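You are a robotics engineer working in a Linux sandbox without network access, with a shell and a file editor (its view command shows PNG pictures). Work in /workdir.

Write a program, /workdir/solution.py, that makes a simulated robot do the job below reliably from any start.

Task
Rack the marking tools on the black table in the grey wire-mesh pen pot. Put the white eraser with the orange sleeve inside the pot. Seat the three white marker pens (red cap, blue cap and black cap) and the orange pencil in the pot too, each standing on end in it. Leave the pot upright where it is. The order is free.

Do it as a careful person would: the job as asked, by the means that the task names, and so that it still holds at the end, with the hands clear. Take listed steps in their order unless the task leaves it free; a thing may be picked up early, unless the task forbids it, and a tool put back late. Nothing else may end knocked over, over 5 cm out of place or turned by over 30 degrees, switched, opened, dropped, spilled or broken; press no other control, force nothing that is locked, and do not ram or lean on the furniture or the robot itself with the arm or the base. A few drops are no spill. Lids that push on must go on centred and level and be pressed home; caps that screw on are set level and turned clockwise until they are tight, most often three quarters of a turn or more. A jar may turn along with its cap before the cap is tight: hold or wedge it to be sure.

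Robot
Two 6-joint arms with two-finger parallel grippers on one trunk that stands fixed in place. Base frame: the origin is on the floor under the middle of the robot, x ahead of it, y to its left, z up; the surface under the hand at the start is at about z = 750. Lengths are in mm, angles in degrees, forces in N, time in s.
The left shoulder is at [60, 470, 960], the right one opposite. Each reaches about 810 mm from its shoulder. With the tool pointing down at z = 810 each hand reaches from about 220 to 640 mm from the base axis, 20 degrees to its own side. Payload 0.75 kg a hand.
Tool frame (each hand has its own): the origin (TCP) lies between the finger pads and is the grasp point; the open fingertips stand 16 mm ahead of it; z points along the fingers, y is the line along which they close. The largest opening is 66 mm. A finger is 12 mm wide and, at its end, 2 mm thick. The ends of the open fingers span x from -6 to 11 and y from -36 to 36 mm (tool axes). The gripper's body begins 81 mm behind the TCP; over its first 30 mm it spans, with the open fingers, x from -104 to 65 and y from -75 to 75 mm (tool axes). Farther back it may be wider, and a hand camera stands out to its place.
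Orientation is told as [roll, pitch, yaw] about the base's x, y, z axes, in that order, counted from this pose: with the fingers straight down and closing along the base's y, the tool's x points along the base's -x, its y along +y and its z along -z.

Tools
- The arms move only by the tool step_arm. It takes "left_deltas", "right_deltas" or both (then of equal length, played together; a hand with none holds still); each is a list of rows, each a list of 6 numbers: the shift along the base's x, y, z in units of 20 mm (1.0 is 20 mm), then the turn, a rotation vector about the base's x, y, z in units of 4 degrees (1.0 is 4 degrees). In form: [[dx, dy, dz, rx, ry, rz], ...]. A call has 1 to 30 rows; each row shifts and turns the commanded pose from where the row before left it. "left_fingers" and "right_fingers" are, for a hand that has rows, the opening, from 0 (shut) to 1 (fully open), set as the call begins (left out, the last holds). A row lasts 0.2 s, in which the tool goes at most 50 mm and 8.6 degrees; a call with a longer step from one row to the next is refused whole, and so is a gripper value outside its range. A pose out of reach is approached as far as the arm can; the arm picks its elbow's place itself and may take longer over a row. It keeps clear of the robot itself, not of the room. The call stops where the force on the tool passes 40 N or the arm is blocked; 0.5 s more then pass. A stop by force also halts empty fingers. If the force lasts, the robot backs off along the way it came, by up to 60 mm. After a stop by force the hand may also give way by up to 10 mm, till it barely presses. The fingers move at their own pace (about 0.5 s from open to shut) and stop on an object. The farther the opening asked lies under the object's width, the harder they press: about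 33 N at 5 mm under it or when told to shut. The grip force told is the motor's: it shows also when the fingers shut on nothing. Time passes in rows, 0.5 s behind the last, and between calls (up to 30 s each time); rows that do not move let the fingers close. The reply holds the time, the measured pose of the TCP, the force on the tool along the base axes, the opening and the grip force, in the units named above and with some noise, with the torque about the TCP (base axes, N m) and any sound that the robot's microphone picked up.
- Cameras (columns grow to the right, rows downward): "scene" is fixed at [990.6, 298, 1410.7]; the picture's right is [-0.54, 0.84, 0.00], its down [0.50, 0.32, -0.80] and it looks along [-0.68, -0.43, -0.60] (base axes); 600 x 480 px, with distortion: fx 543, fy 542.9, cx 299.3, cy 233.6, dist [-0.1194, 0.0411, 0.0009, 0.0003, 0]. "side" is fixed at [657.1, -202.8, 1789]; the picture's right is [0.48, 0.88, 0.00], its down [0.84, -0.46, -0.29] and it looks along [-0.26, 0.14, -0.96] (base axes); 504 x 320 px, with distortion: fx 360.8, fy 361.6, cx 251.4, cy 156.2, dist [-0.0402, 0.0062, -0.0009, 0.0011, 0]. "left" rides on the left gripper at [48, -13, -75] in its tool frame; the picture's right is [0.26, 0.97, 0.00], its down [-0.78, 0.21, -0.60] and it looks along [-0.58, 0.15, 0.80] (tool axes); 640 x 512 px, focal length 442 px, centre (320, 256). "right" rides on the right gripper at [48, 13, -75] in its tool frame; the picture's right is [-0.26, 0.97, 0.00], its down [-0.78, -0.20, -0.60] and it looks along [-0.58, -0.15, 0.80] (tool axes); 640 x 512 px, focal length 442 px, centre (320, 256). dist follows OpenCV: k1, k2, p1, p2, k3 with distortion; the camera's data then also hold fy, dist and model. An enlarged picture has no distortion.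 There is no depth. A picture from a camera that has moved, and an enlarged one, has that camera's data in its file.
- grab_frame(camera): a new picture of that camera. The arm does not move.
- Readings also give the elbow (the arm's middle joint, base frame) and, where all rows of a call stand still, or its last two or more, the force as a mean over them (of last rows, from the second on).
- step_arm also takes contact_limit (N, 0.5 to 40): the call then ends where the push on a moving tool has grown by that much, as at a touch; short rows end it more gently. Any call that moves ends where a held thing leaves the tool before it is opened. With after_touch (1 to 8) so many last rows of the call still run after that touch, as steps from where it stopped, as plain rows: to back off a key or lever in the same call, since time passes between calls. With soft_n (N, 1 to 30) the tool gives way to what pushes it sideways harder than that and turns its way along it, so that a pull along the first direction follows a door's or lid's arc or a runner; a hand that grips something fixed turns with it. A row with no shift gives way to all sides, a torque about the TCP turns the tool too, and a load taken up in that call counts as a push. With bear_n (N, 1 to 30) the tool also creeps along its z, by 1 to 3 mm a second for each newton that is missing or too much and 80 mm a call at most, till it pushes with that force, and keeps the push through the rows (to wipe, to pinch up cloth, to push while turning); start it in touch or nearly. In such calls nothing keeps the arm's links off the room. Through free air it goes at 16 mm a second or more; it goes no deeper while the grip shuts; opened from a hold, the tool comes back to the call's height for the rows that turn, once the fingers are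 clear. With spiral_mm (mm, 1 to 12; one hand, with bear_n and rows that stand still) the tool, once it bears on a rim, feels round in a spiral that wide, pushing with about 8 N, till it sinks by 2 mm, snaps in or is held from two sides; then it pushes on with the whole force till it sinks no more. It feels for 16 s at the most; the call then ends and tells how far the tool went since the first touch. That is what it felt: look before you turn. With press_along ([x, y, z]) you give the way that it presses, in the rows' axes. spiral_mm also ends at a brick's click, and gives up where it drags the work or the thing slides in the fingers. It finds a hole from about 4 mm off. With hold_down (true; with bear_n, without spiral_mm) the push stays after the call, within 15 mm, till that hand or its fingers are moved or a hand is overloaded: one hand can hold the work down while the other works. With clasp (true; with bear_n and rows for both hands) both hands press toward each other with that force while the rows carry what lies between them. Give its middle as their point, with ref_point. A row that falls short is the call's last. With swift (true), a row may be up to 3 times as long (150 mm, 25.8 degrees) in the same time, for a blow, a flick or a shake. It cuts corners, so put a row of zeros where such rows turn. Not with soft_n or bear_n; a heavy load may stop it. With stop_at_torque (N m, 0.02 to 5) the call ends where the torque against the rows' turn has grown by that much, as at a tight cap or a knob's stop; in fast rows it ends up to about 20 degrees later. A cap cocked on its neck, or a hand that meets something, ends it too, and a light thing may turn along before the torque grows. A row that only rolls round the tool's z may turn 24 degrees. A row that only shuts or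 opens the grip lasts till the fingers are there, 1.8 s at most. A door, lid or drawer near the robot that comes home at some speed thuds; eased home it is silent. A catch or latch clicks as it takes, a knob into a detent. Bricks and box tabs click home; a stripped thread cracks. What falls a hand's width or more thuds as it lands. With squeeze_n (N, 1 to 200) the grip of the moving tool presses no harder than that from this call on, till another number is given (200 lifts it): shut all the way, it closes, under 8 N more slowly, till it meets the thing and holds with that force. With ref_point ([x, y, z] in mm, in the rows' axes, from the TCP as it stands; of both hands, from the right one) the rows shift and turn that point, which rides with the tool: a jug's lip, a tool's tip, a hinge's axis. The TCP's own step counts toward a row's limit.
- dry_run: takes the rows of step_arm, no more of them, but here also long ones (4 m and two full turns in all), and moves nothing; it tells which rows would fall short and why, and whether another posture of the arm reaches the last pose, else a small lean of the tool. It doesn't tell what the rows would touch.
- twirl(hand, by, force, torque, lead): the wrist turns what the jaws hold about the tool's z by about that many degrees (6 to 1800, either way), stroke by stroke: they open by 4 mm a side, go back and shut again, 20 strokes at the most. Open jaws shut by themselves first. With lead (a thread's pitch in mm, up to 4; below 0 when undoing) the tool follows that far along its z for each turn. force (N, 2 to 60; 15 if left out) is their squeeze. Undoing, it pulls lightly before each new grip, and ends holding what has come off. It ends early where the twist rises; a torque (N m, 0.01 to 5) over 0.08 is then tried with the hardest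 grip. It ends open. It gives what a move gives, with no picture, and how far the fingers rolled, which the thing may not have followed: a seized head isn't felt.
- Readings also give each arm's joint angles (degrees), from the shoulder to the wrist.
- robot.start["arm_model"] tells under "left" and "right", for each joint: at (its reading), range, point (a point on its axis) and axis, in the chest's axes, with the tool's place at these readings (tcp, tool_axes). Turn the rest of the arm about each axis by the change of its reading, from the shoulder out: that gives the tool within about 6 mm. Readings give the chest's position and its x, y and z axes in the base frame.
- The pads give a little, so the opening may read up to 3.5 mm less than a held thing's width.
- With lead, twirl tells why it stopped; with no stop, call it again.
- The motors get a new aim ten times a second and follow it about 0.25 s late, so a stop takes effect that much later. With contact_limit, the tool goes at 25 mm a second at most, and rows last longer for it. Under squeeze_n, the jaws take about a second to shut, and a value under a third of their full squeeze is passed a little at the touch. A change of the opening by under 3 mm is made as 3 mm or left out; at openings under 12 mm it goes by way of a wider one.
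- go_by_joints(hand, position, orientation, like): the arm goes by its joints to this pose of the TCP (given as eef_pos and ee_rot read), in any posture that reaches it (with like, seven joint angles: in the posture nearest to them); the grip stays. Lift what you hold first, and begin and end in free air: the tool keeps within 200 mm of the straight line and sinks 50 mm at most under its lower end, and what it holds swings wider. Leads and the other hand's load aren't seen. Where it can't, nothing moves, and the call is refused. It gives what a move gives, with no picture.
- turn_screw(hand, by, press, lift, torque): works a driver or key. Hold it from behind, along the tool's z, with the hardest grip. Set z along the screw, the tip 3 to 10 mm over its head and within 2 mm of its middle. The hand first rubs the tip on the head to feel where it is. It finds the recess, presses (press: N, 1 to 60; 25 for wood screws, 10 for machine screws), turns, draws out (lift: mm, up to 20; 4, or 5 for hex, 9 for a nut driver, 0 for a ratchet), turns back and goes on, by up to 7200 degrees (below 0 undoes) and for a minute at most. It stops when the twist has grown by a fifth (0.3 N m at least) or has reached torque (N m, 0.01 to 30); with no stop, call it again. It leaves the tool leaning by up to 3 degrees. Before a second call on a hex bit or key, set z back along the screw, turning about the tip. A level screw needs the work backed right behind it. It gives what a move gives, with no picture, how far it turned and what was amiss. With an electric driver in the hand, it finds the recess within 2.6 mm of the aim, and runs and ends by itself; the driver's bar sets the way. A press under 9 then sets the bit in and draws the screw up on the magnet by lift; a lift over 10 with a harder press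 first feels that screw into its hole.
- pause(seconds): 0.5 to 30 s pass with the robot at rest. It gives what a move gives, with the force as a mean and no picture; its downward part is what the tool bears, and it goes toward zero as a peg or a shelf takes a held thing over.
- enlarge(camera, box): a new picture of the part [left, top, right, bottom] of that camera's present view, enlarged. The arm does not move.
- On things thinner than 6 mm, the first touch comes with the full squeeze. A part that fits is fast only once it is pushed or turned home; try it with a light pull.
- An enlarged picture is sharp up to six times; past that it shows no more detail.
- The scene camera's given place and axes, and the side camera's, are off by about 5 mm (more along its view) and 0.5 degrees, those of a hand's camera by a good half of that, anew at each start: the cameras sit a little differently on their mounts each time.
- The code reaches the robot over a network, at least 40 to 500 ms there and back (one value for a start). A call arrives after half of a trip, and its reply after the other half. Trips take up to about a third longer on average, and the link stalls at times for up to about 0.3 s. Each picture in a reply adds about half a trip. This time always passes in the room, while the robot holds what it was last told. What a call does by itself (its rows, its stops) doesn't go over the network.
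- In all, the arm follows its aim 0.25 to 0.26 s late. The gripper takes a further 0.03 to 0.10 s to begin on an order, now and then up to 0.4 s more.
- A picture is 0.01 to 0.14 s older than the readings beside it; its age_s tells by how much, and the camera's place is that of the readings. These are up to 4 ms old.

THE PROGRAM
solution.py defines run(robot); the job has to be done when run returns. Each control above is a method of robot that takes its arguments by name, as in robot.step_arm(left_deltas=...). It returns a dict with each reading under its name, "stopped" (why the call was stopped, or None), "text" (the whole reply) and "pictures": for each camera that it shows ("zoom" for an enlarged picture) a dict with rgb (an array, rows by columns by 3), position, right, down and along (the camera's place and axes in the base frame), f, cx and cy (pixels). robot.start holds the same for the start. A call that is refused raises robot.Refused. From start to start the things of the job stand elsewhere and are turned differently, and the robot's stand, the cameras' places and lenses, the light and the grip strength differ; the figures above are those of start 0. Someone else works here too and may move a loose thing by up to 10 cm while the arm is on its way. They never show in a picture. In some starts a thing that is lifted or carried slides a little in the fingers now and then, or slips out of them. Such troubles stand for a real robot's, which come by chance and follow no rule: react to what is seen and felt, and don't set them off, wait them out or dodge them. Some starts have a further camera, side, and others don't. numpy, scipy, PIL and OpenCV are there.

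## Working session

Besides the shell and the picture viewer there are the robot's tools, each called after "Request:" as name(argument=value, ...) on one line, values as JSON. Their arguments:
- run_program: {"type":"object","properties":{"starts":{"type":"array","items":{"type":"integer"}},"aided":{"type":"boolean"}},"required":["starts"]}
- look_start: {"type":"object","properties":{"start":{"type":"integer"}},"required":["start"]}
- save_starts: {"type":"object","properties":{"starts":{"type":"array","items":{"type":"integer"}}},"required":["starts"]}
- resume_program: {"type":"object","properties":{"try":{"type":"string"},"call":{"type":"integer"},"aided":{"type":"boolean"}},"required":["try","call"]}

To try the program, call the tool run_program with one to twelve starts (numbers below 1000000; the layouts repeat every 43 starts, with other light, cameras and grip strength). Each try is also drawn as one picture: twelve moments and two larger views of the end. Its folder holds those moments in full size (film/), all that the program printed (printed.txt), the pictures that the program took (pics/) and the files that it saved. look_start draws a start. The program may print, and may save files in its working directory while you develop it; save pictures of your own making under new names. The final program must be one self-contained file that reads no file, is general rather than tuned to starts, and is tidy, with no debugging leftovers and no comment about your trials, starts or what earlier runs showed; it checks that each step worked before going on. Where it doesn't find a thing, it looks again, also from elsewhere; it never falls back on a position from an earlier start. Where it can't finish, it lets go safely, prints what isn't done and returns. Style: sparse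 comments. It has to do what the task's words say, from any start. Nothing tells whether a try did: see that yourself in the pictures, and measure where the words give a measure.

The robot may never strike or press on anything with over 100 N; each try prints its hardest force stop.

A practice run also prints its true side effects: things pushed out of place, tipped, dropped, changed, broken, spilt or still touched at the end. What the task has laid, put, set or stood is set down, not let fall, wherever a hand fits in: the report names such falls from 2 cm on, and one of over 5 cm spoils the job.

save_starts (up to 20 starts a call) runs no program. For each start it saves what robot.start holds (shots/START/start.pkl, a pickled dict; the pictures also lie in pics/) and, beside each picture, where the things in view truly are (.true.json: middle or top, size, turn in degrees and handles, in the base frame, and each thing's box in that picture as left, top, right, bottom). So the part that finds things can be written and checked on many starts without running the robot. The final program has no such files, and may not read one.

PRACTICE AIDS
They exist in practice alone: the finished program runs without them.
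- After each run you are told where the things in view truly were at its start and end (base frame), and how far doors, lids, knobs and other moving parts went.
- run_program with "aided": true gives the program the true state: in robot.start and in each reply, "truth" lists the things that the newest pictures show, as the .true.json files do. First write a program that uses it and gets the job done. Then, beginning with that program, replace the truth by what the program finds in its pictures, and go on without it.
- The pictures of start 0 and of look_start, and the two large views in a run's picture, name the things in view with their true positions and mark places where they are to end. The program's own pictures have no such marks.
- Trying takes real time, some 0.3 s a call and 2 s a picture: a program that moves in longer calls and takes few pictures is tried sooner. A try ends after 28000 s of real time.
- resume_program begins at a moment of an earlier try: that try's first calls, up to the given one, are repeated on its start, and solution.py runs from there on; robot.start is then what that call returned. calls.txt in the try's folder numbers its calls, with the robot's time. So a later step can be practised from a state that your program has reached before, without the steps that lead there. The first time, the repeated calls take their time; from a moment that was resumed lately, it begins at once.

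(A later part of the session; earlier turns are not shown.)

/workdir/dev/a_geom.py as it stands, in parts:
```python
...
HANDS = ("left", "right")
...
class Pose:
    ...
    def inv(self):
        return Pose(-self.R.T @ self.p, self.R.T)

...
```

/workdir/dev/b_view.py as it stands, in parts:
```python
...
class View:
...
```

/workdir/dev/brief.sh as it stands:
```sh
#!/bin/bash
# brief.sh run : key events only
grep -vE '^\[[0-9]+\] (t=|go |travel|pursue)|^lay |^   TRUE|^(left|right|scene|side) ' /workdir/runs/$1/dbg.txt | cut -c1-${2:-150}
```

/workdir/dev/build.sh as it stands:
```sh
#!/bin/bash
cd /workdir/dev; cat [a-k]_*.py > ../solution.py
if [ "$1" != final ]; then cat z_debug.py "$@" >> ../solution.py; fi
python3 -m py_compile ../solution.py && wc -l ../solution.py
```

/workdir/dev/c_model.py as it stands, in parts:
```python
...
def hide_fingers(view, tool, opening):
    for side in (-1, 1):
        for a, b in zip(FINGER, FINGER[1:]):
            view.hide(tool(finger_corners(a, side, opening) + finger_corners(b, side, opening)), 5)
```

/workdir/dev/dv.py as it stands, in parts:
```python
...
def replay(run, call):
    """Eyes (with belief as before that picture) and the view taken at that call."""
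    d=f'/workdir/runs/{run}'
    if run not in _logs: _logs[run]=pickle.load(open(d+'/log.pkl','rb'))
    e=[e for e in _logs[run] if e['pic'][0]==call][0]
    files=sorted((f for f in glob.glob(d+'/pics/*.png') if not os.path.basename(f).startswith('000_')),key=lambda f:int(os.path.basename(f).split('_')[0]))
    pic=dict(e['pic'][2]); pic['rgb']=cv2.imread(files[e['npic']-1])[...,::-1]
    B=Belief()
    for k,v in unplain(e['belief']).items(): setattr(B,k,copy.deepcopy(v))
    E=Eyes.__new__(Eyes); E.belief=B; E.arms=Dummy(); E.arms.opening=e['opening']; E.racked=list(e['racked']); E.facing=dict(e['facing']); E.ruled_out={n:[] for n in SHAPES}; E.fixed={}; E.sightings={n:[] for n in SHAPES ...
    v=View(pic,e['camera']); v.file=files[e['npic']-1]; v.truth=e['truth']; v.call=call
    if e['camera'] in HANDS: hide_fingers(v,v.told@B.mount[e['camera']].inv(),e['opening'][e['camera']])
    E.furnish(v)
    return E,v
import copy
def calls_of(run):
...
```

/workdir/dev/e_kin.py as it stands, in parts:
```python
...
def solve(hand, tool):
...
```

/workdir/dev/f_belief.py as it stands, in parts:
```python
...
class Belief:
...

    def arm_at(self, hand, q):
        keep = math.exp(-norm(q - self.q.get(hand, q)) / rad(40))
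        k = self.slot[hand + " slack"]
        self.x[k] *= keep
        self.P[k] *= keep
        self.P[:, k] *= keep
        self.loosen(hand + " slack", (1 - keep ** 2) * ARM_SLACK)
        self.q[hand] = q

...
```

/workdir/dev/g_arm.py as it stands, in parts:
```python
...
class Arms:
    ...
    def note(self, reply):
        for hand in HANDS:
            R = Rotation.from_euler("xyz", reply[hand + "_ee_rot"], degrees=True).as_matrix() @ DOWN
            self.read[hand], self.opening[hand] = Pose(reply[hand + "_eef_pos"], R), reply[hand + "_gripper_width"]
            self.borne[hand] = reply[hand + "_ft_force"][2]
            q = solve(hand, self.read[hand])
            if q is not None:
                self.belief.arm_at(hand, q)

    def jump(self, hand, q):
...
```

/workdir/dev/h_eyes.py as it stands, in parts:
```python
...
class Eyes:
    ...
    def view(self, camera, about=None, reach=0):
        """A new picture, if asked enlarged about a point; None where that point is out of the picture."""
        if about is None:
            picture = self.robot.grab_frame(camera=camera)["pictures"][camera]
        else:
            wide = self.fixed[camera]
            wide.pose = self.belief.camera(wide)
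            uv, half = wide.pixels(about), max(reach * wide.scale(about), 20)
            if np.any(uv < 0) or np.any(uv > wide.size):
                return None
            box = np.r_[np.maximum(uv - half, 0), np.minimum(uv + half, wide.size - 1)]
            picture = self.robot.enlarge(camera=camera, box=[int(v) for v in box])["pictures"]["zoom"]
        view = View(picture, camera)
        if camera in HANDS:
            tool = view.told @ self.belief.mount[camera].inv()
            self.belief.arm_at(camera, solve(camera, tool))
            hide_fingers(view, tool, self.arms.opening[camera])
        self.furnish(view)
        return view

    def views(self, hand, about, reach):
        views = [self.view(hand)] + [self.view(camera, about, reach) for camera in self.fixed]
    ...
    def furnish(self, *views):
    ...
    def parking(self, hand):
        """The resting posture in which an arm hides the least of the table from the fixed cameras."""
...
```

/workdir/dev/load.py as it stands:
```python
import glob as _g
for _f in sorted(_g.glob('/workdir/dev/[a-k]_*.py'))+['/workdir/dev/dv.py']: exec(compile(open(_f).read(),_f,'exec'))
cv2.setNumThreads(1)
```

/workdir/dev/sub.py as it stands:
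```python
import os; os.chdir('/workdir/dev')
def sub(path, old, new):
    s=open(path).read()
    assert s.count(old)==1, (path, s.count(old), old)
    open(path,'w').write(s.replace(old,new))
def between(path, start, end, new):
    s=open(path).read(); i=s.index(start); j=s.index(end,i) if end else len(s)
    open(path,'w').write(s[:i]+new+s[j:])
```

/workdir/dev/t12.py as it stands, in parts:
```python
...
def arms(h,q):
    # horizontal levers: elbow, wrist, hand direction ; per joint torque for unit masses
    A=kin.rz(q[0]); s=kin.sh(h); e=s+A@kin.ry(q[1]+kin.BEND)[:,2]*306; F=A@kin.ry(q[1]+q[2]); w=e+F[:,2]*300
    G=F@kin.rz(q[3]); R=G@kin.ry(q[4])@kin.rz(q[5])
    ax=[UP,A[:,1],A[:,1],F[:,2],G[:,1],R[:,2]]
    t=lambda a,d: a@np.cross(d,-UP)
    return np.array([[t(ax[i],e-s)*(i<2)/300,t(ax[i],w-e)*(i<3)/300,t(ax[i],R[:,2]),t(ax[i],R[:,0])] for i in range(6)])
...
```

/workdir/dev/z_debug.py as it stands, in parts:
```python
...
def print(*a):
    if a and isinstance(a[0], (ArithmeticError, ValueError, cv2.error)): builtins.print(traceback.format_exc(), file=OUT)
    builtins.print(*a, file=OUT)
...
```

View /tmp/a.jpg

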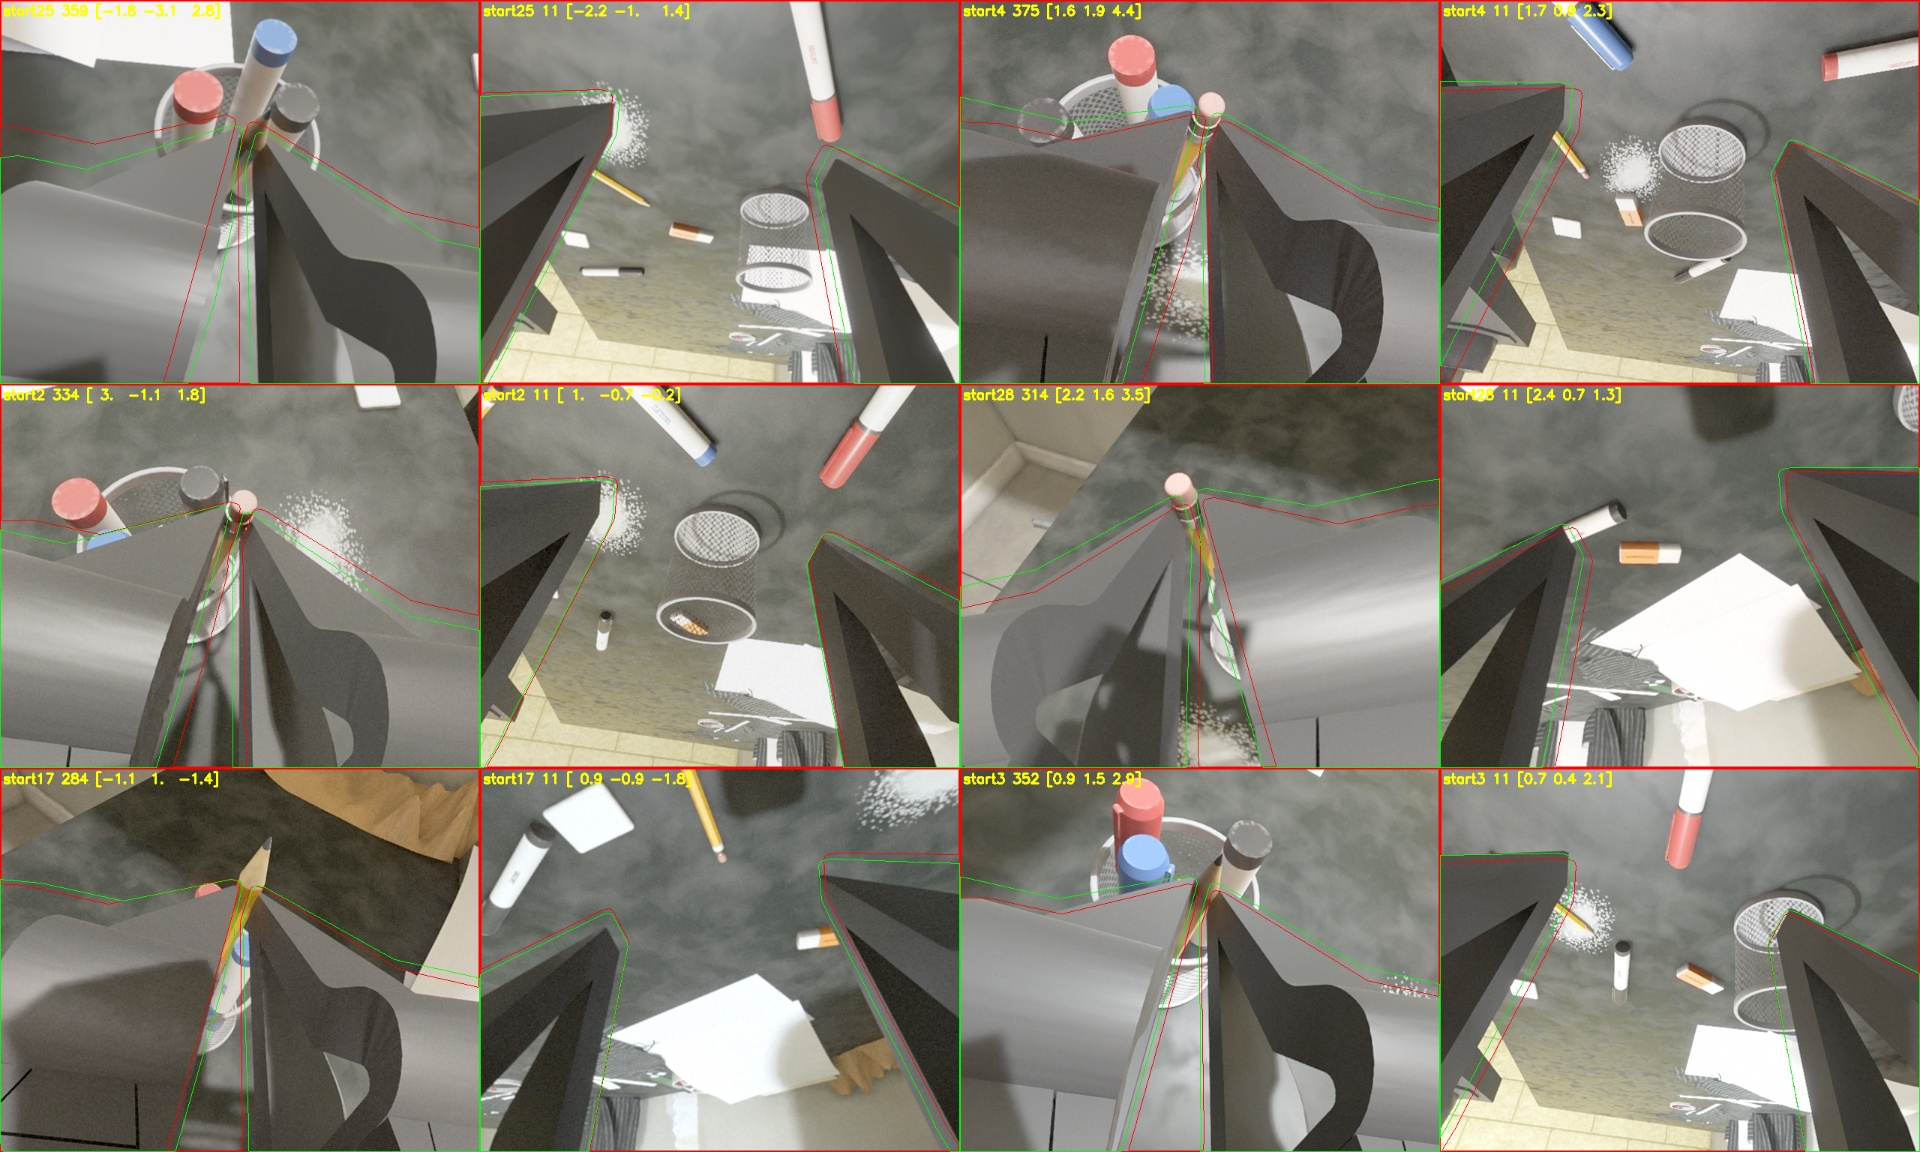

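```bash
cd /workdir/dev && python3 - <<'EOF'
from sub import *
sub('h_eyes.py', """        if camera in HANDS:
            tool = view.told @ self.belief.mount[camera].inv()
            self.belief.arm_at(camera, solve(camera, tool))
            hide_fingers(view, tool, self.arms.opening[camera])
        self.furnish(view)
        return view""", """        self.furnish(view)
        if camera in HANDS:
            hide_fingers(view, self.belief.tool(camera), self.arms.opening[camera])
        return view""")
sub('h_eyes.py', """        view = View(picture, camera)
        self.furnish(view)""", """        view = View(picture, camera)
        if camera in HANDS:
            self.belief.arm_at(camera, view.told @ self.belief.mount[camera].inv())
        self.furnish(view)""")
sub('f_belief.py', """    def arm_at(self, hand, q):
        keep""", """    def arm_at(self, hand, reading):
        q = solve(hand, reading)
        if q is None:
            return
        keep""")
sub('g_arm.py', """            q = solve(hand, self.read[hand])
            if q is not None:
                self.belief.arm_at(hand, q)
""", """            self.belief.arm_at(hand, self.read[hand])
""")
sub('dv.py', """    if e['camera'] in HANDS: hide_fingers(v,v.told@B.mount[e['camera']].inv(),e['opening'][e['camera']])
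    E.furnish(v)
""", """    E.furnish(v)
    if e['camera'] in HANDS: hide_fingers(v,B.tool(e['camera']),e['opening'][e['camera']])
""")
EOF
grep -n "arm_at" *.py
```

```text
f_belief.py:41:    def arm_at(self, hand, reading):
g_arm.py:41:            self.belief.arm_at(hand, self.read[hand])
h_eyes.py:87:            self.belief.arm_at(camera, view.told @ self.belief.mount[camera].inv())
```

Request:
save_starts(starts=[43,44,45,46,47,48,49,50,51,52,4310,4311,4312,4313,4314,860015,860016,860017,860018,860019])

```text
shots/43: start.pkl, pics/000_scene.true.json, pics/000_right.true.json, pics/000_left.true.json, pics/000_side.true.json
shots/44: start.pkl, pics/000_scene.true.json, pics/000_right.true.json, pics/000_left.true.json, pics/000_side.true.json
shots/45: start.pkl, pics/000_scene.true.json, pics/000_right.true.json, pics/000_left.true.json, pics/000_side.true.json
shots/46: start.pkl, pics/000_scene.true.json, pics/000_right.true.json, pics/000_left.true.json, pics/000_side.true.json
shots/47: start.pkl, pics/000_scene.true.json, pics/000_right.true.json, pics/000_left.true.json, pics/000_side.true.json
shots/48: start.pkl, pics/000_scene.true.json, pics/000_right.true.json, pics/000_left.true.json, pics/000_side.true.json
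shots/49: start.pkl, pics/000_scene.true.json, pics/000_right.true.json, pics/000_left.true.json, pics/000_side.true.json
shots/50: start.pkl, pics/000_scene.true.json, pics/000_right.true.json, pics/000_left.true.json, pics/000_side.true.json
shots/51: start.pkl, pics/000_scene.true.json, pics/000_right.true.json, pics/000_left.true.json, pics/000_side.true.json
shots/52: start.pkl, pics/000_scene.true.json, pics/000_right.true.json, pics/000_left.true.json, pics/000_side.true.json
shots/4310: start.pkl, pics/000_scene.true.json, pics/000_right.true.json, pics/000_left.true.json, pics/000_side.true.json
shots/4311: start.pkl, pics/000_scene.true.json, pics/000_right.true.json, pics/000_left.true.json, pics/000_side.true.json
shots/4312: start.pkl, pics/000_scene.true.json, pics/000_right.true.json, pics/000_left.true.json, pics/000_side.true.json
shots/4313: start.pkl, pics/000_scene.true.json, pics/000_right.true.json, pics/000_left.true.json, pics/000_side.true.json
shots/4314: start.pkl, pics/000_scene.true.json, pics/000_right.true.json, pics/000_left.true.json, pics/000_side.true.json
shots/860015: start.pkl, pics/000_scene.true.json, pics/000_right.true.json, pics/000_left.true.json, pics/000_side.true.json
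shots/860016: start.pkl, pics/000_scene.true.json, pics/000_right.true.json, pics/000_left.true.json, pics/000_side.true.json
shots/860017: start.pkl, pics/000_scene.true.json, pics/000_right.true.json, pics/000_left.true.json, pics/000_side.true.json
shots/860018: start.pkl, pics/000_scene.true.json, pics/000_right.true.json, pics/000_left.true.json, pics/000_side.true.json
shots/860019: start.pkl, pics/000_scene.true.json, pics/000_right.true.json, pics/000_left.true.json, pics/000_side.true.json
```

```bash
cd /workdir/dev && python3 - <<'EOF'
exec(open('load.py').read())
ims=[]
for i in [43,44,45,46,47,48,49,50,51,52,4310,4311,4312,4313,4314,860015,860016,860017,860018,860019]:
    s=pickle.load(open(f'/workdir/shots/{i}/start.pkl','rb')); s0=pickle.load(open(f'/workdir/shots/{i%43}/start.pkl','rb'))
    p=s['pictures']; print(i,np.array(p['scene']['position']),np.array(s0['pictures']['scene']['position']),np.array(p['side']['position']),p['scene']['rgb'].shape,round(p['scene']['f']),p['scene']['rgb'].mean().round(), s['left_eef_pos'])
    ims.append(cv2.resize(p['scene']['rgb'][...,::-1],(384,300)))
cv2.imwrite('/tmp/a.jpg',np.vstack([np.hstack(ims[i:i+5]) for i in range(0,20,5)]))
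EOF
cat > x3.py <<'EOF'
def extra(job, spy, hook):
    del job.eyes.fixed['side']
    job.parked = {hand: job.eyes.parking(hand) for hand in HANDS}
EOF
./build.sh x3.py
```

```text
43 [ 898.8 -297.7 1635.8] [ 990.6  298.  1410.7] [ 445.7 -300.7 2179.5] (480, 600, 3) 517 84.0 [351.7, 40.9, 1032.5]
44 [ 942.9 -110.9 1487.4] [ 910.5  -23.8 1543.9] [ 498.6 -222.5 2099.8] (480, 600, 3) 484 73.0 [311.1, 168.9, 1107.1]
45 [ 800.1 -746.8 1575.9] [ 908.3 -519.5 1685.9] [ 193.   -60.5 2013.2] (480, 600, 3) 541 85.0 [401.8, 393.9, 1071.0]
46 [ 473.9  749.4 1496.7] [ 975.1 -324.3 1581.6] [  61.  -294.3 1839.8] (480, 600, 3) 529 67.0 [259.6, 328.6, 1165.2]
47 [ 626.3 -617.7 1661.8] [ 644.2 -528.5 1721.6] [ 127.8 -249.8 1865.4] (480, 600, 3) 462 90.0 [314.8, 312.2, 1084.6]
48 [ 972.9 -186.5 1549.6] [ 966.4  165.7 1452. ] [ 206.2 -163.6 1791.3] (480, 600, 3) 508 79.0 [351.6, 45.1, 1031.7]
49 [ 684.7 -281.6 1614. ] [ 788.5 -397.3 1454.2] [ 153.6  -18.2 2117.2] (480, 600, 3) 466 100.0 [337.2, 316.9, 1066.9]
50 [-120.6  358.4 1652.3] [-203.2  413.5 1522.8] [ 281.7 -141.8 1764. ] (480, 600, 3) 507 97.0 [369.0, 457.1, 1140.7]
51 [ 913.1 -214.6 1514.6] [ 802.6 -392.6 1470.2] [ 184.   -28.6 2173.1] (480, 600, 3) 522 82.0 [320.7, 307.4, 1125.3]
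52 [ 819.5 -576.6 1638.1] [ 688.8  819.1 1434.3] [  93.1 -196.6 1905.5] (480, 600, 3) 528 81.0 [385.8, 359.2, 1108.4]
4310 [ 899.5 -415.5 1479.4] [ 946.6 -382.8 1436. ] [ -96.6 -363.  2077.2] (480, 600, 3) 502 74.0 [289.9, 4.0, 1031.9]
4311 [ 873.7 -825.9 1754.8] [ 835.8 -382.7 1567. ] [ 382.1 -155.9 1819.1] (480, 600, 3) 580 93.0 [287.8, 40.7, 1071.9]
4312 [ 524.2 -886.1 2045.5] [ 733.2 -771.8 1584.5] [  93.3 -137.7 1942.4] (480, 600, 3) 580 79.0 [354.0, 375.5, 1094.5]
4313 [ 847.8 -302.8 1515.9] [ 918.3  989.6 1565.3] [ 406.2  373.1 1769.4] (480, 600, 3) 580 95.0 [319.8, 269.0, 1100.3]
4314 [ 513.3  613.1 1435.5] [ 300.5  603.1 1457.8] [ 486.7 -314.6 1706.5] (480, 600, 3) 522 84.0 [320.2, 150.6, 1034.3]
860015 [ 691.3 -656.9 1454.9] [ 876.1  360.8 1491.5] [ 347.   176.5 1800.6] (480, 600, 3) 520 87.0 [283.3, 63.8, 1086.1]
860016 [ 896.4 -131.6 1572.7] [ 849.  -500.3 1414.4] [  28.2 -197.3 1723.2] (480, 600, 3) 513 78.0 [343.4, 87.3, 1033.2]
860017 [ 710.1  643.1 1490.4] [ 500.7 -480.1 1560.1] [ 485.2 -192.4 1739. ] (480, 600, 3) 560 88.0 [408.4, 295.9, 1056.3]
860018 [-213.   457.3 1477.5] [ 987.6  434.6 1352.7] [   2.6  318.3 2065. ] (480, 600, 3) 485 82.0 [397.1, 380.0, 1098.0]
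860019 [ 677.7  518.9 1455.1] [ 910.8 -356.8 1557.1] [ 407.1   -8.4 1813.1] (480, 600, 3) 485 81.0 [290.1, 9.0, 1031.4]
2228 ../solution.py
```

View /tmp/a.jpg

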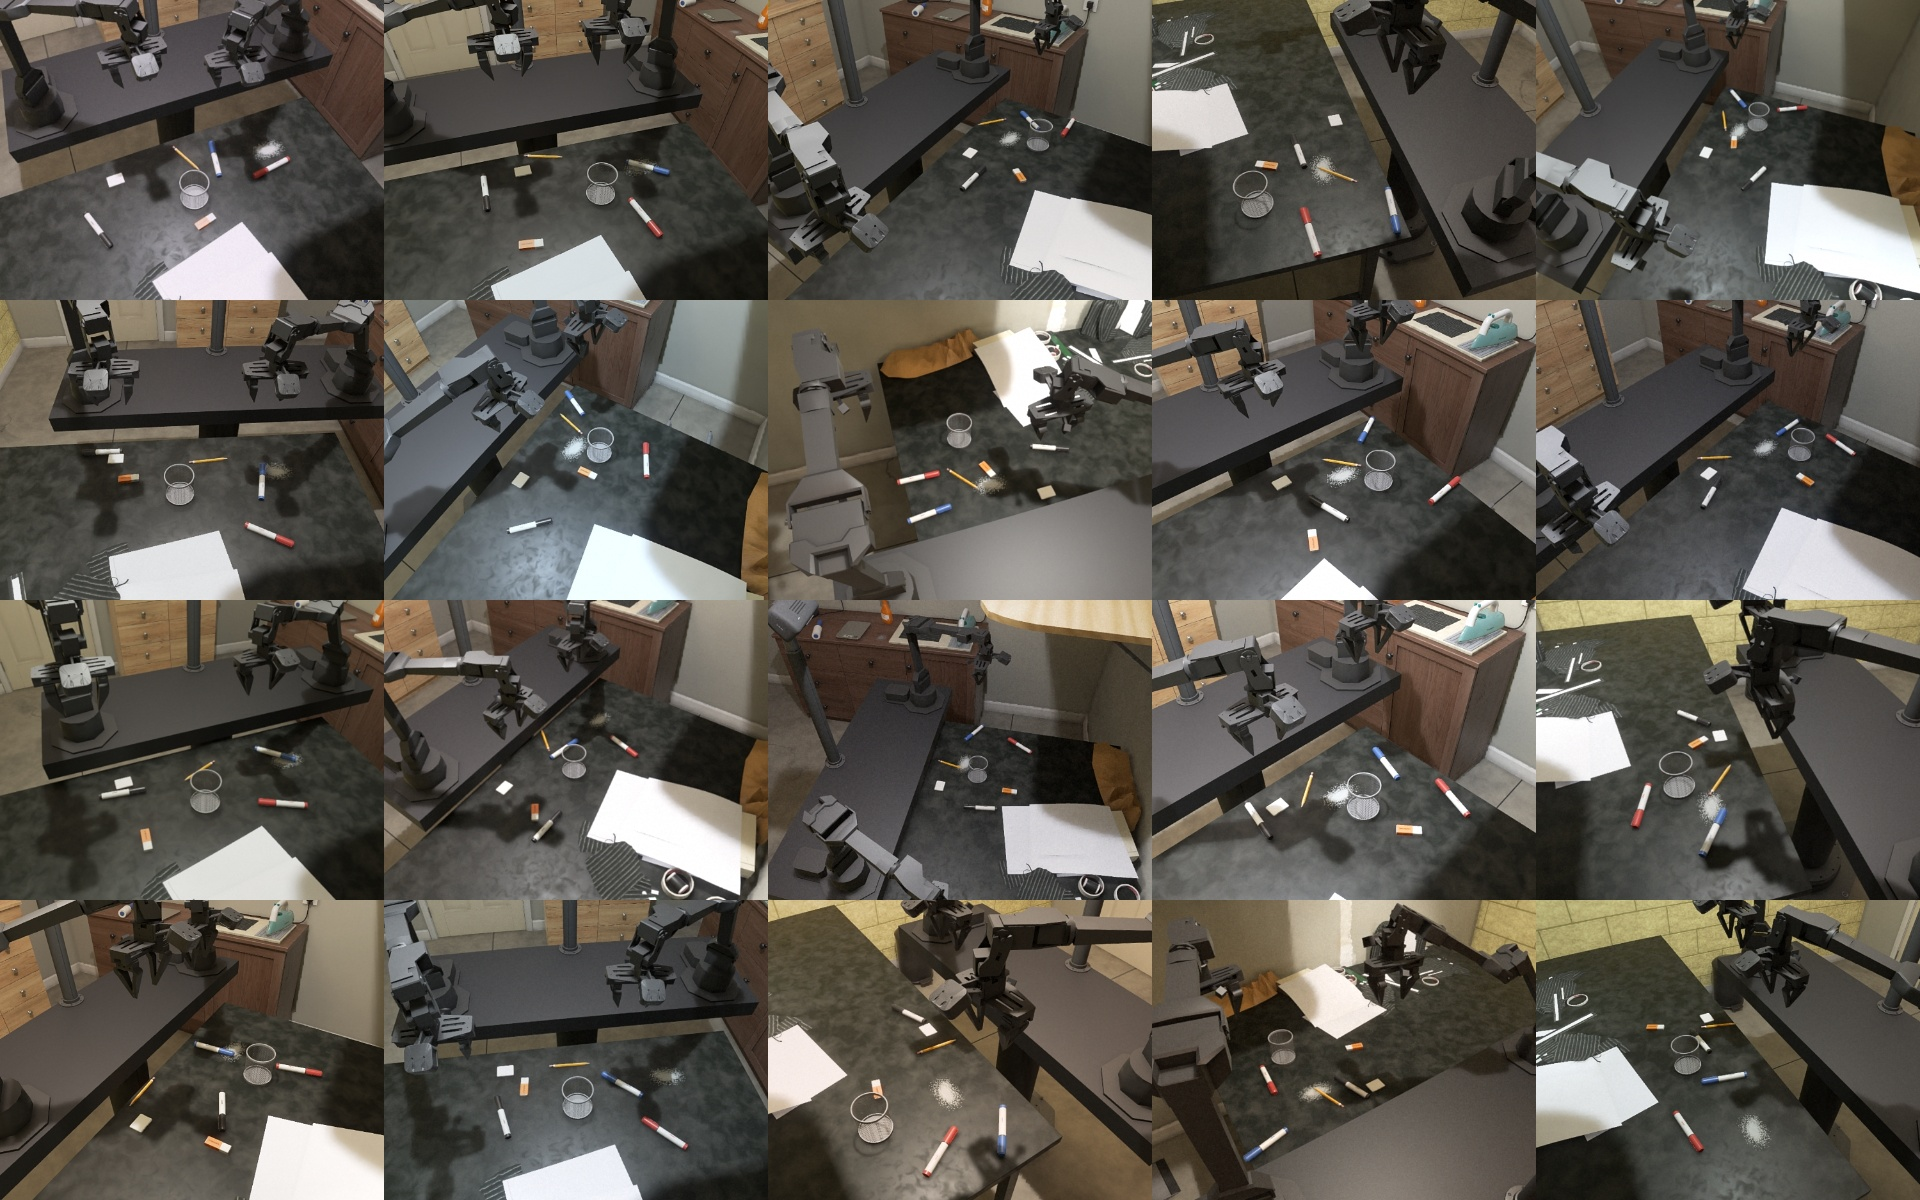

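Request:
run_program(starts=[50,4312,860018,45,47,860019,46,52,4311,48], aided=true)

```text
start 50: the program ran to its end; ended at 2245 s after 786 calls; force stops 0; side effects: none; picture: runs/018_start50/film.png
truly, at the start (base frame, mm): eraser middle [383.0, 111.0, 756.0], turned -161.0 degrees; pen pot middle [532.0, 161.0, 799.0], turned 104.0 degrees; marker pen middle [414.0, 331.0, 759.0], turned -91.0 degrees; marker pen middle [281.0, 327.0, 759.0], turned -84.0 degrees; marker pen middle [403.0, -124.0, 759.0], turned -112.0 degrees; orange pencil middle [373.0, 196.0, 753.0], turned -143.0 degrees; white tailor's chalk middle [250.0, -39.0, 753.0], turned -90.0 degrees
truly, at the end (base frame, mm): eraser middle [550.0, 163.0, 782.0], turned 60.0 degrees; pen pot middle [556.0, 172.0, 799.0], turned 109.0 degrees; marker pen middle [559.0, 163.0, 817.0], turned 53.0 degrees; marker pen middle [520.0, 136.0, 818.0], turned -72.0 degrees; marker pen middle [403.0, -124.0, 759.0], turned -112.0 degrees; orange pencil middle [550.0, 175.0, 806.0], turned 49.0 degrees; narrow cloth offcut middle [615.0, -379.0, 751.0], its own corners [[544.0, -325.0, 751.0], [599.0, -428.0, 752.0], [682.0, -399.0, 750.0], [684.0, -345.0, 762.0]], 100% lying open
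g | the black marker keeps moving | the black marker keeps moving | the black marker keeps moving | the black marker keeps moving | the black marker keeps moving | the black marker keeps moving | the black marker keeps moving | the black marker keeps moving | the black marker keeps moving | the black marker keeps moving | the black marker keeps moving | the blue marker isn't where it was | the blue marker isn't where it was | the blue marker can't be found | the blue marker isn't where it was | the blue marker isn't where it was | Not done: the blue marker isn't in the pot. | Not done: the black marker isn't in the pot. | cpu 398 calls 786 pictures 292 attempts {'eraser': 3, 'pencil': 2, 're

start 4312: the program ran to its end; ended at 709 s after 329 calls; force stops 0; side effects: none; picture: runs/018_start4312/film.png
truly, at the start (base frame, mm): eraser middle [546.0, 49.0, 756.0], turned 2.0 degrees; pen pot middle [398.0, 105.0, 799.0], turned -177.0 degrees; marker pen middle [564.0, 326.0, 759.0], turned 149.0 degrees; marker pen middle [337.0, 368.0, 759.0], turned -119.0 degrees; marker pen middle [438.0, -59.0, 759.0], turned -172.0 degrees; orange pencil middle [272.0, 147.0, 753.0], turned -11.0 degrees; narrow tape roll middle [677.0, -677.0, 754.0], turned -152.0 degrees; narrow cloth offcut middle [615.0, -329.0, 751.0], its own corners [[544.0, -275.0, 751.0], [599.0, -378.0, 752.0], [682.0, -349.0, 750.0], [684.0, -295.0, 762.0]], 100% lying open
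truly, at the end (base frame, mm): eraser middle [413.0, 106.0, 785.0], turned 34.0 degrees; pen pot middle [398.0, 106.0, 799.0], turned -177.0 degrees; marker pen middle [405.0, 83.0, 821.0], turned -117.0 degrees; marker pen middle [413.0, 127.0, 821.0], turned -141.0 degrees; marker pen middle [383.0, 111.0, 821.0], turned 34.0 degrees; orange pencil middle [377.0, 89.0, 817.0], turned 23.0 degrees
cpu 101 calls 329 pictures 104 attempts {'eraser': 3, 'pencil': 2, 're

start 860018: the program ran to its end; ended at 589 s after 299 calls; force stops 0; side effects: none; picture: runs/018_start860018/film.png
truly, at the start (base frame, mm): eraser middle [493.0, -52.0, 756.0], turned 73.0 degrees; pen pot middle [580.0, 186.0, 799.0], turned 9.0 degrees; marker pen middle [501.0, 277.0, 759.0], turned 175.0 degrees; marker pen middle [278.0, 375.0, 759.0], turned 104.0 degrees; marker pen middle [332.0, 67.0, 759.0], turned 16.0 degrees; orange pencil middle [340.0, 150.0, 753.0], turned 17.0 degrees; white tailor's chalk middle [300.0, -1.0, 753.0], turned -90.0 degrees
truly, at the end (base frame, mm): eraser middle [590.0, 167.0, 785.0], turned -164.0 degrees; pen pot middle [580.0, 186.0, 799.0], turned 9.0 degrees; marker pen middle [602.0, 186.0, 821.0], turned -71.0 degrees; marker pen middle [586.0, 205.0, 821.0], turned -82.0 degrees; marker pen middle [560.0, 185.0, 821.0], turned 5.0 degrees; orange pencil middle [568.0, 164.0, 816.0], turned 43.0 degrees
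the pot wasn't to be seen under the hand | cpu 126 calls 299 pictures 107 attempts {'eraser': 2, 'pencil': 2, 're

start 45: the program ran to its end; ended at 525 s after 311 calls; force stops 0; side effects: none; picture: runs/018_start45/film.png
truly, at the start (base frame, mm): eraser middle [503.0, 48.0, 756.0], turned 143.0 degrees; pen pot middle [486.0, 239.0, 799.0], turned 14.0 degrees; marker pen middle [543.0, 408.0, 759.0], turned -88.0 degrees; marker pen middle [397.0, 365.0, 759.0], turned 147.0 degrees; marker pen middle [383.0, -48.0, 759.0], turned 88.0 degrees; orange pencil middle [267.0, 274.0, 753.0], turned -127.0 degrees; narrow tape roll middle [727.0, -627.0, 754.0], turned -152.0 degrees
truly, at the end (base frame, mm): eraser middle [476.0, 228.0, 785.0], turned 25.0 degrees; pen pot middle [485.0, 239.0, 799.0], turned 14.0 degrees; marker pen middle [502.0, 222.0, 821.0], turned -109.0 degrees; marker pen middle [508.0, 246.0, 821.0], turned -115.0 degrees; marker pen middle [465.0, 253.0, 821.0], turned -101.0 degrees; orange pencil middle [489.0, 267.0, 817.0], turned -86.0 degrees
cpu 95 calls 311 pictures 100 attempts {'eraser': 3, 'pencil': 1, 'red

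start 47: the program ran to its end; ended at 767 s after 398 calls; force stops 0; side effects: none; picture: runs/018_start47/film.png
truly, at the start (base frame, mm): eraser middle [384.0, 100.0, 756.0], turned 107.0 degrees; pen pot middle [442.0, 229.0, 799.0], turned -52.0 degrees; marker pen middle [559.0, 375.0, 759.0], turned 29.0 degrees; marker pen middle [312.0, 354.0, 759.0], turned -42.0 degrees; marker pen middle [510.0, -37.0, 759.0], turned -112.0 degrees; orange pencil middle [302.0, 207.0, 753.0], turned 117.0 degrees; narrow cloth offcut middle [665.0, -329.0, 751.0], its own corners [[595.0, -275.0, 751.0], [649.0, -378.0, 752.0], [732.0, -349.0, 750.0], [734.0, -295.0, 762.0]], 100% lying open; white tailor's chalk middle [300.0, 15.0, 753.0], turned -90.0 degrees; curl of ravelled yarn middle [702.0, -303.0, 755.0], its own corners [[703.0, -291.0, 753.0], [689.0, -304.0, 751.0], [698.0, -314.0, 755.0], [720.0, -305.0, 760.0]], 100% lying open
truly, at the end (base frame, mm): eraser middle [447.0, 237.0, 785.0], turned 73.0 degrees; pen pot middle [442.0, 232.0, 799.0], turned -50.0 degrees; marker pen middle [463.0, 222.0, 821.0], turned -51.0 degrees; marker pen middle [439.0, 210.0, 821.0], turned 3.0 degrees; marker pen middle [424.0, 237.0, 821.0], turned -125.0 degrees; orange pencil middle [452.0, 252.0, 811.0], turned 159.0 degrees
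[114] TEXT ['stopped in row 17 (left hand): the held thing left the to | the left arm stopped: stopped in row 17 (left hand): the held thing le | [238] TEXT ['stopped in row 11 (left hand): the held thing left the to | the left arm stopped: stopped in row 11 (left hand): the held thing le | cpu 132 calls 398 pictures 128 attempts {'eraser': 2, 'pencil': 1, 're

start 860019: the program ran to its end; ended at 503 s after 261 calls; force stops 0; side effects: none; picture: runs/018_start860019/film.png
truly, at the start (base frame, mm): eraser middle [537.0, -352.0, 756.0], turned 154.0 degrees; pen pot middle [500.0, -124.0, 799.0], turned -90.0 degrees; marker pen middle [587.0, 99.0, 759.0], turned 98.0 degrees; marker pen middle [423.0, -25.0, 759.0], turned -13.0 degrees; marker pen middle [421.0, -214.0, 759.0], turned -84.0 degrees; orange pencil middle [328.0, -264.0, 753.0], turned 163.0 degrees; white tailor's chalk middle [350.0, -324.0, 753.0], turned -90.0 degrees
truly, at the end (base frame, mm): eraser middle [505.0, -115.0, 785.0], turned -62.0 degrees; pen pot middle [500.0, -123.0, 799.0], turned -90.0 degrees; marker pen middle [485.0, -104.0, 821.0], turned -26.0 degrees; marker pen middle [523.0, -125.0, 821.0], turned -34.0 degrees; marker pen middle [494.0, -142.0, 821.0], turned 2.0 degrees; orange pencil middle [473.0, -120.0, 817.0], turned -7.0 degrees; white tailor's chalk middle [350.0, -324.0, 753.0], turned -90.0 degrees
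cpu 90 calls 261 pictures 82 attempts {'eraser': 2, 'pencil': 1, 'red

start 46: the program ran to its end; ended at 714 s after 339 calls; force stops 1, the hardest at 40 N; side effects: none; picture: runs/018_start46/film.png
truly, at the start (base frame, mm): eraser middle [532.0, 120.0, 756.0], turned -24.0 degrees; pen pot middle [569.0, 245.0, 799.0], turned -97.0 degrees; marker pen middle [452.0, 356.0, 759.0], turned -86.0 degrees; marker pen middle [243.0, 350.0, 759.0], turned 81.0 degrees; marker pen middle [434.0, 87.0, 759.0], turned -85.0 degrees; orange pencil middle [350.0, 197.0, 753.0], turned -41.0 degrees; narrow cloth offcut middle [665.0, -329.0, 751.0], its own corners [[595.0, -275.0, 751.0], [649.0, -378.0, 752.0], [732.0, -349.0, 750.0], [734.0, -295.0, 762.0]], 100% lying open; curl of ravelled yarn middle [702.0, -303.0, 755.0], its own corners [[703.0, -291.0, 753.0], [689.0, -304.0, 751.0], [698.0, -314.0, 755.0], [720.0, -305.0, 760.0]], 100% lying open
truly, at the end (base frame, mm): eraser middle [583.0, 242.0, 785.0], turned 121.0 degrees; pen pot middle [569.0, 246.0, 799.0], turned -98.0 degrees; marker pen middle [586.0, 264.0, 821.0], turned -95.0 degrees; marker pen middle [574.0, 223.0, 821.0], turned -22.0 degrees; marker pen middle [550.0, 257.0, 821.0], turned -79.0 degrees; orange pencil middle [549.0, 228.0, 817.0], turned -150.0 degrees
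the eraser isn't where it was | cpu 106 calls 339 pictures 97 attempts {'eraser': 4, 'pencil': 2, 'red

start 52: the program ran to its end; ended at 650 s after 310 calls; force stops 2, the hardest at 40 N; side effects: none; picture: runs/018_start52/film.png
truly, at the start (base frame, mm): eraser middle [578.0, 165.0, 756.0], turned 173.0 degrees; pen pot middle [499.0, 266.0, 799.0], turned -106.0 degrees; marker pen middle [602.0, 403.0, 759.0], turned 166.0 degrees; marker pen middle [390.0, 366.0, 759.0], turned -98.0 degrees; marker pen middle [365.0, -73.0, 759.0], turned 105.0 degrees; orange pencil middle [268.0, 62.0, 753.0], turned 41.0 degrees; narrow cloth offcut middle [665.0, -279.0, 751.0], its own corners [[595.0, -225.0, 751.0], [649.0, -328.0, 752.0], [732.0, -299.0, 750.0], [734.0, -245.0, 762.0]], 100% lying open
truly, at the end (base frame, mm): eraser middle [503.0, 250.0, 785.0], turned -68.0 degrees; pen pot middle [499.0, 266.0, 799.0], turned -106.0 degrees; marker pen middle [519.0, 260.0, 821.0], turned -119.0 degrees; marker pen middle [511.0, 284.0, 821.0], turned -104.0 degrees; marker pen middle [477.0, 262.0, 821.0], turned -57.0 degrees; orange pencil middle [489.0, 287.0, 818.0], turned -20.0 degrees
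cpu 86 calls 310 pictures 91 attempts {'eraser': 3, 'pencil': 1, 'red

start 4311: the program ran to its end; ended at 555 s after 270 calls; force stops 0; side effects: none; picture: runs/018_start4311/film.png
truly, at the start (base frame, mm): eraser middle [400.0, -343.0, 756.0], turned -52.0 degrees; pen pot middle [400.0, -121.0, 799.0], turned -90.0 degrees; marker pen middle [489.0, 81.0, 759.0], turned -16.0 degrees; marker pen middle [313.0, -57.0, 759.0], turned 79.0 degrees; marker pen middle [466.0, -363.0, 759.0], turned 88.0 degrees; orange pencil middle [221.0, -54.0, 753.0], turned 141.0 degrees; white tailor's chalk middle [250.0, -321.0, 753.0], turned -90.0 degrees; narrow cloth offcut middle [615.0, -329.0, 751.0], its own corners [[545.0, -275.0, 751.0], [599.0, -378.0, 752.0], [682.0, -349.0, 750.0], [684.0, -295.0, 762.0]], 100% lying open
truly, at the end (base frame, mm): eraser middle [394.0, -122.0, 785.0], turned -55.0 degrees; pen pot middle [398.0, -123.0, 799.0], turned -91.0 degrees; marker pen middle [410.0, -103.0, 821.0], turned -93.0 degrees; marker pen middle [421.0, -126.0, 821.0], turned 90.0 degrees; marker pen middle [380.0, -136.0, 821.0], turned -52.0 degrees; orange pencil middle [412.0, -146.0, 817.0], turned 112.0 degrees; white tailor's chalk middle [250.0, -321.0, 753.0], turned -90.0 degrees; narrow cloth offcut middle [615.0, -329.0, 751.0], its own corners [[545.0, -275.0, 751.0], [599.0, -378.0, 752.0], [682.0, -349.0, 750.0], [684.0, -295.0, 762.0]], 100% lying open
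the eraser isn't where it was | cpu 110 calls 270 pictures 86 attempts {'eraser': 3, 'pencil': 1, 'red

start 48: the program ran to its end; ended at 585 s after 297 calls; force stops 0; side effects: none; picture: runs/018_start48/film.png
truly, at the start (base frame, mm): eraser middle [385.0, -333.0, 756.0], turned 95.0 degrees; pen pot middle [450.0, -180.0, 799.0], turned -90.0 degrees; marker pen middle [601.0, 50.0, 759.0], turned 59.0 degrees; marker pen middle [422.0, 70.0, 759.0], turned 167.0 degrees; marker pen middle [270.0, -428.0, 759.0], turned -90.0 degrees; orange pencil middle [325.0, -83.0, 753.0], turned 94.0 degrees; white tailor's chalk middle [300.0, -380.0, 753.0], turned -90.0 degrees; narrow cloth offcut middle [665.0, -379.0, 751.0], its own corners [[595.0, -325.0, 751.0], [649.0, -428.0, 752.0], [732.0, -399.0, 750.0], [734.0, -345.0, 762.0]], 100% lying open; curl of ravelled yarn middle [702.0, -353.0, 755.0], its own corners [[703.0, -341.0, 753.0], [689.0, -354.0, 751.0], [698.0, -364.0, 755.0], [720.0, -355.0, 760.0]], 100% lying open
truly, at the end (base frame, mm): eraser middle [451.0, -173.0, 785.0], turned 122.0 degrees; pen pot middle [450.0, -180.0, 799.0], turned -90.0 degrees; marker pen middle [471.0, -175.0, 821.0], turned 18.0 degrees; marker pen middle [460.0, -196.0, 821.0], turned 54.0 degrees; marker pen middle [430.0, -188.0, 821.0], turned -56.0 degrees; orange pencil middle [434.0, -156.0, 818.0], turned 85.0 degrees; white tailor's chalk middle [300.0, -380.0, 753.0], turned -90.0 degrees
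the red marker isn't where it was | cpu 101 calls 297 pictures 88 attempts {'eraser': 2, 'pencil': 1, 'red
```

```bash
cd /workdir/dev && ./brief.sh 018_start50 130 | awk '!s[$0]++ || /=====/' | head -120
```

```text
[1] jump left
[2] jump right
[3] discover pot[ 2.3  3.6 -0. ]; era[ 7.2  2.1 -0. ]; pen[4.7 2.8 0.6]; red[5.9 1.9 0. ]; blu[6.7 1.8 0. ]; bla[7.8 5.6 0. ]
===== eraser
plan left cost 3.8 lay slant -102 tool [391. 116. 767.] az 19 cpu 22
[30] touch 1.5 Fz 9.6
[31] grip 0 -> 21.1 tool [388.7 110.8 768.6] lowest 751.3
lower lay cost 1.2 foot [449.9  68.3 756. ] top [390.1  51.7 756. ] az -163
[44] grip 27 -> 27.5 tool [416.3  56.8 771.1] lowest 753.7
===== eraser
plan left cost 1.1 stand slant 48 tool [394.  51. 767.] az 16 cpu 31
[60] touch 1.5 Fz 9.3
[61] grip 0 -> 20.8 tool [395.4  48.3 768.7] lowest 751.5
lower stand cost 1.1 foot [420.  60. 750.] top [420.  60. 812.] az -15
[75] grip 27 -> 26.9 tool [407.5  63.8 805.8] lowest 792.6
===== eraser
plan left cost 1.1 pot slant -8 tool [419.  60. 819.] az -105 cpu 36
[87] grip 0 -> 10.6 tool [417.8  61.6 817.1] lowest 800.1
lower pot cost 2.1 foot [ 4.4 -4.3  0.2] top [ 4.4 -4.3 62.2] az -33
[103] grip 17 -> 17.6 tool [535.1 155.  821.2] lowest 804.0
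===== red marker
plan left cost 0.0 pot slant 50 tool [420. 388. 767.] az -91 cpu 41
[120] touch -3.5 Fz 5.3
[121] grip 0 -> 15.7 tool [419.2 388.3 763.5] lowest 746.1
lower pot cost 0.0 foot [20.  10.   0.4] top [ 20.   10.  135.4] az -89
[143] grip 26 -> 26.6 tool [547.3 173.8 878.4] lowest 865.8
===== blue marker
plan left cost 0.7 pot slant 58 tool [291. 270. 768.] az 96 cpu 48
[162] touch 1.3 Fz 7.2
[163] grip 0 -> 19.2 tool [290.8 269.6 769.1] lowest 751.3
the blue marker or the pot doesn't keep still
!!!!! RECOVER 181
===== blue marker
the pot wasn't to be seen under the hand
!!!!! RECOVER 192
===== blue marker
!!!!! RECOVER 213
===== blue marker
!!!!! RECOVER 229
===== blue marker
!!!!! RECOVER 251
===== blue marker
lower pot cost 0.1 foot [ -7.5 -22.5   1.1] top [ -7.5 -22.5 136.1] az -0
[282] grip 27 -> 26.9 tool [513.8 135.2 870.9] lowest 848.8
===== black marker
plan right cost 2.5 lay slant -102 tool [ 408. -119.  767.] az 67 cpu 144
plan left cost 1.5 pot slant 43 tool [410. -82. 767.] az -111 cpu 145
plan right cost 2.5 lay slant -102 tool [ 407. -120.  767.] az 68 cpu 147
plan left cost 1.4 pot slant 43 tool [409. -82. 767.] az -111 cpu 147
the black marker keeps moving
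!!!!! RECOVER 317
===== black marker
plan right cost 2.5 lay slant -102 tool [ 407. -120.  767.] az 68 cpu 149
plan left cost 1.4 pot slant 43 tool [409. -82. 767.] az -111 cpu 150
plan right cost 2.5 lay slant -102 tool [ 407. -119.  767.] az 68 cpu 152
plan left cost 1.4 pot slant 43 tool [409. -82. 767.] az -111 cpu 153
!!!!! RECOVER 335
===== black marker
plan right cost 2.5 lay slant -102 tool [ 407. -119.  767.] az 68 cpu 155
plan left cost 1.4 pot slant 43 tool [409. -82. 767.] az -111 cpu 156
plan right cost 2.5 lay slant -102 tool [ 407. -119.  767.] az 68 cpu 157
plan left cost 1.4 pot slant 43 tool [409. -82. 767.] az -111 cpu 159
!!!!! RECOVER 353
===== black marker
plan right cost 2.6 lay slant -102 tool [ 407. -119.  767.] az 68 cpu 160
plan left cost 1.3 pot slant 43 tool [409. -82. 767.] az -111 cpu 161
plan right cost 2.5 lay slant -102 tool [ 407. -119.  767.] az 68 cpu 163
plan left cost 1.4 pot slant 43 tool [409. -82. 767.] az -111 cpu 164
!!!!! RECOVER 371
===== black marker
plan right cost 2.6 lay slant -102 tool [ 407. -119.  767.] az 68 cpu 166
plan left cost 1.4 pot slant 43 tool [409. -82. 767.] az -111 cpu 167
plan right cost 2.5 lay slant -102 tool [ 407. -119.  767.] az 68 cpu 168
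plan left cost 1.4 pot slant 43 tool [409. -82. 767.] az -111 cpu 170
!!!!! RECOVER 389
===== black marker
plan right cost 2.5 lay slant -102 tool [ 407. -119.  767.] az 68 cpu 171
plan left cost 1.4 pot slant 43 tool [409. -82. 767.] az -111 cpu 172
plan right cost 2.5 lay slant -102 tool [ 407. -119.  767.] az 68 cpu 174
plan left cost 1.4 pot slant 43 tool [409. -82. 767.] az -111 cpu 175
!!!!! RECOVER 407
===== black marker
plan right cost 2.5 lay slant -102 tool [ 407. -119.  767.] az 68 cpu 177
plan left cost 1.4 pot slant 43 tool [409. -82. 767.] az -111 cpu 178
plan right cost 2.6 lay slant -102 tool [ 407. -119.  767.] az 68 cpu 179
plan left cost 1.4 pot slant 43 tool [409. -82. 767.] az -111 cpu 181
!!!!! RECOVER 425
===== black marker
plan right cost 2.5 lay slant -102 tool [ 407. -119.  767.] az 68 cpu 182
plan left cost 1.3 pot slant 43 tool [409. -82. 767.] az -111 cpu 183
plan right cost 2.5 lay slant -102 tool [ 407. -119.  767.] az 68 cpu 185
plan left cost 1.4 pot slant 43 tool [409. -82. 767.] az -111 cpu 186
!!!!! RECOVER 443
===== black marker
plan right cost 2.5 lay slant -102 tool [ 407. -119.  767.] az 68 cpu 187
plan left cost 1.3 pot slant 43 tool [409. -82. 767.] az -111 cpu 188
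plan right cost 2.5 lay slant -102 tool [ 407. -119.  767.] az 68 cpu 190
plan left cost 1.3 pot slant 43 tool [409. -82. 767.] az -111 cpu 191
!!!!! RECOVER 461
===== black marker
plan right cost 2.6 lay slant -102 tool [ 407. -119.  767.] az 68 cpu 192
plan left cost 1.4 pot slant 43 tool [409. -82. 767.] az -111 cpu 193
plan right cost 2.5 lay slant -102 tool [ 407. -119.  767.] az 68 cpu 195
plan left cost 1.3 pot slant 43 tool [409. -82. 767.] az -111 cpu 196
!!!!! RECOVER 479
===== black marker
plan right cost 2.6 lay slant -102 tool [ 407. -119.  767.] az 68 cpu 197
plan left cost 1.3 pot slant 43 tool [409. -82. 767.] az -111 cpu 198
plan right cost 3.1 lay slant -102 tool [ 407. -119.  767.] az 68 cpu 200
plan left cost 1.3 pot slant 43 tool [409. -82. 767.] az -111 cpu 201
!!!!! RECOVER 497
===== black marker
plan right cost 2.5 lay slant -102 tool [ 407. -119.  767.] az 68 cpu 202
plan left cost 1.3 pot slant 43 tool [409. -82. 767.] az -111 cpu 203
plan right cost 2.5 lay slant -102 tool [ 407. -119.  767.] az 68 cpu 204
plan left cost 1.3 pot slant 43 tool [409. -82. 767.] az -111 cpu 205
!!!!! RECOVER 515
===== black marker
plan right cost 2.6 lay slant -102 tool [ 407. -119.  767.] az 68 cpu 207
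plan left cost 1.4 pot slant 43 tool [409. -82. 767.] az -111 cpu 208
```

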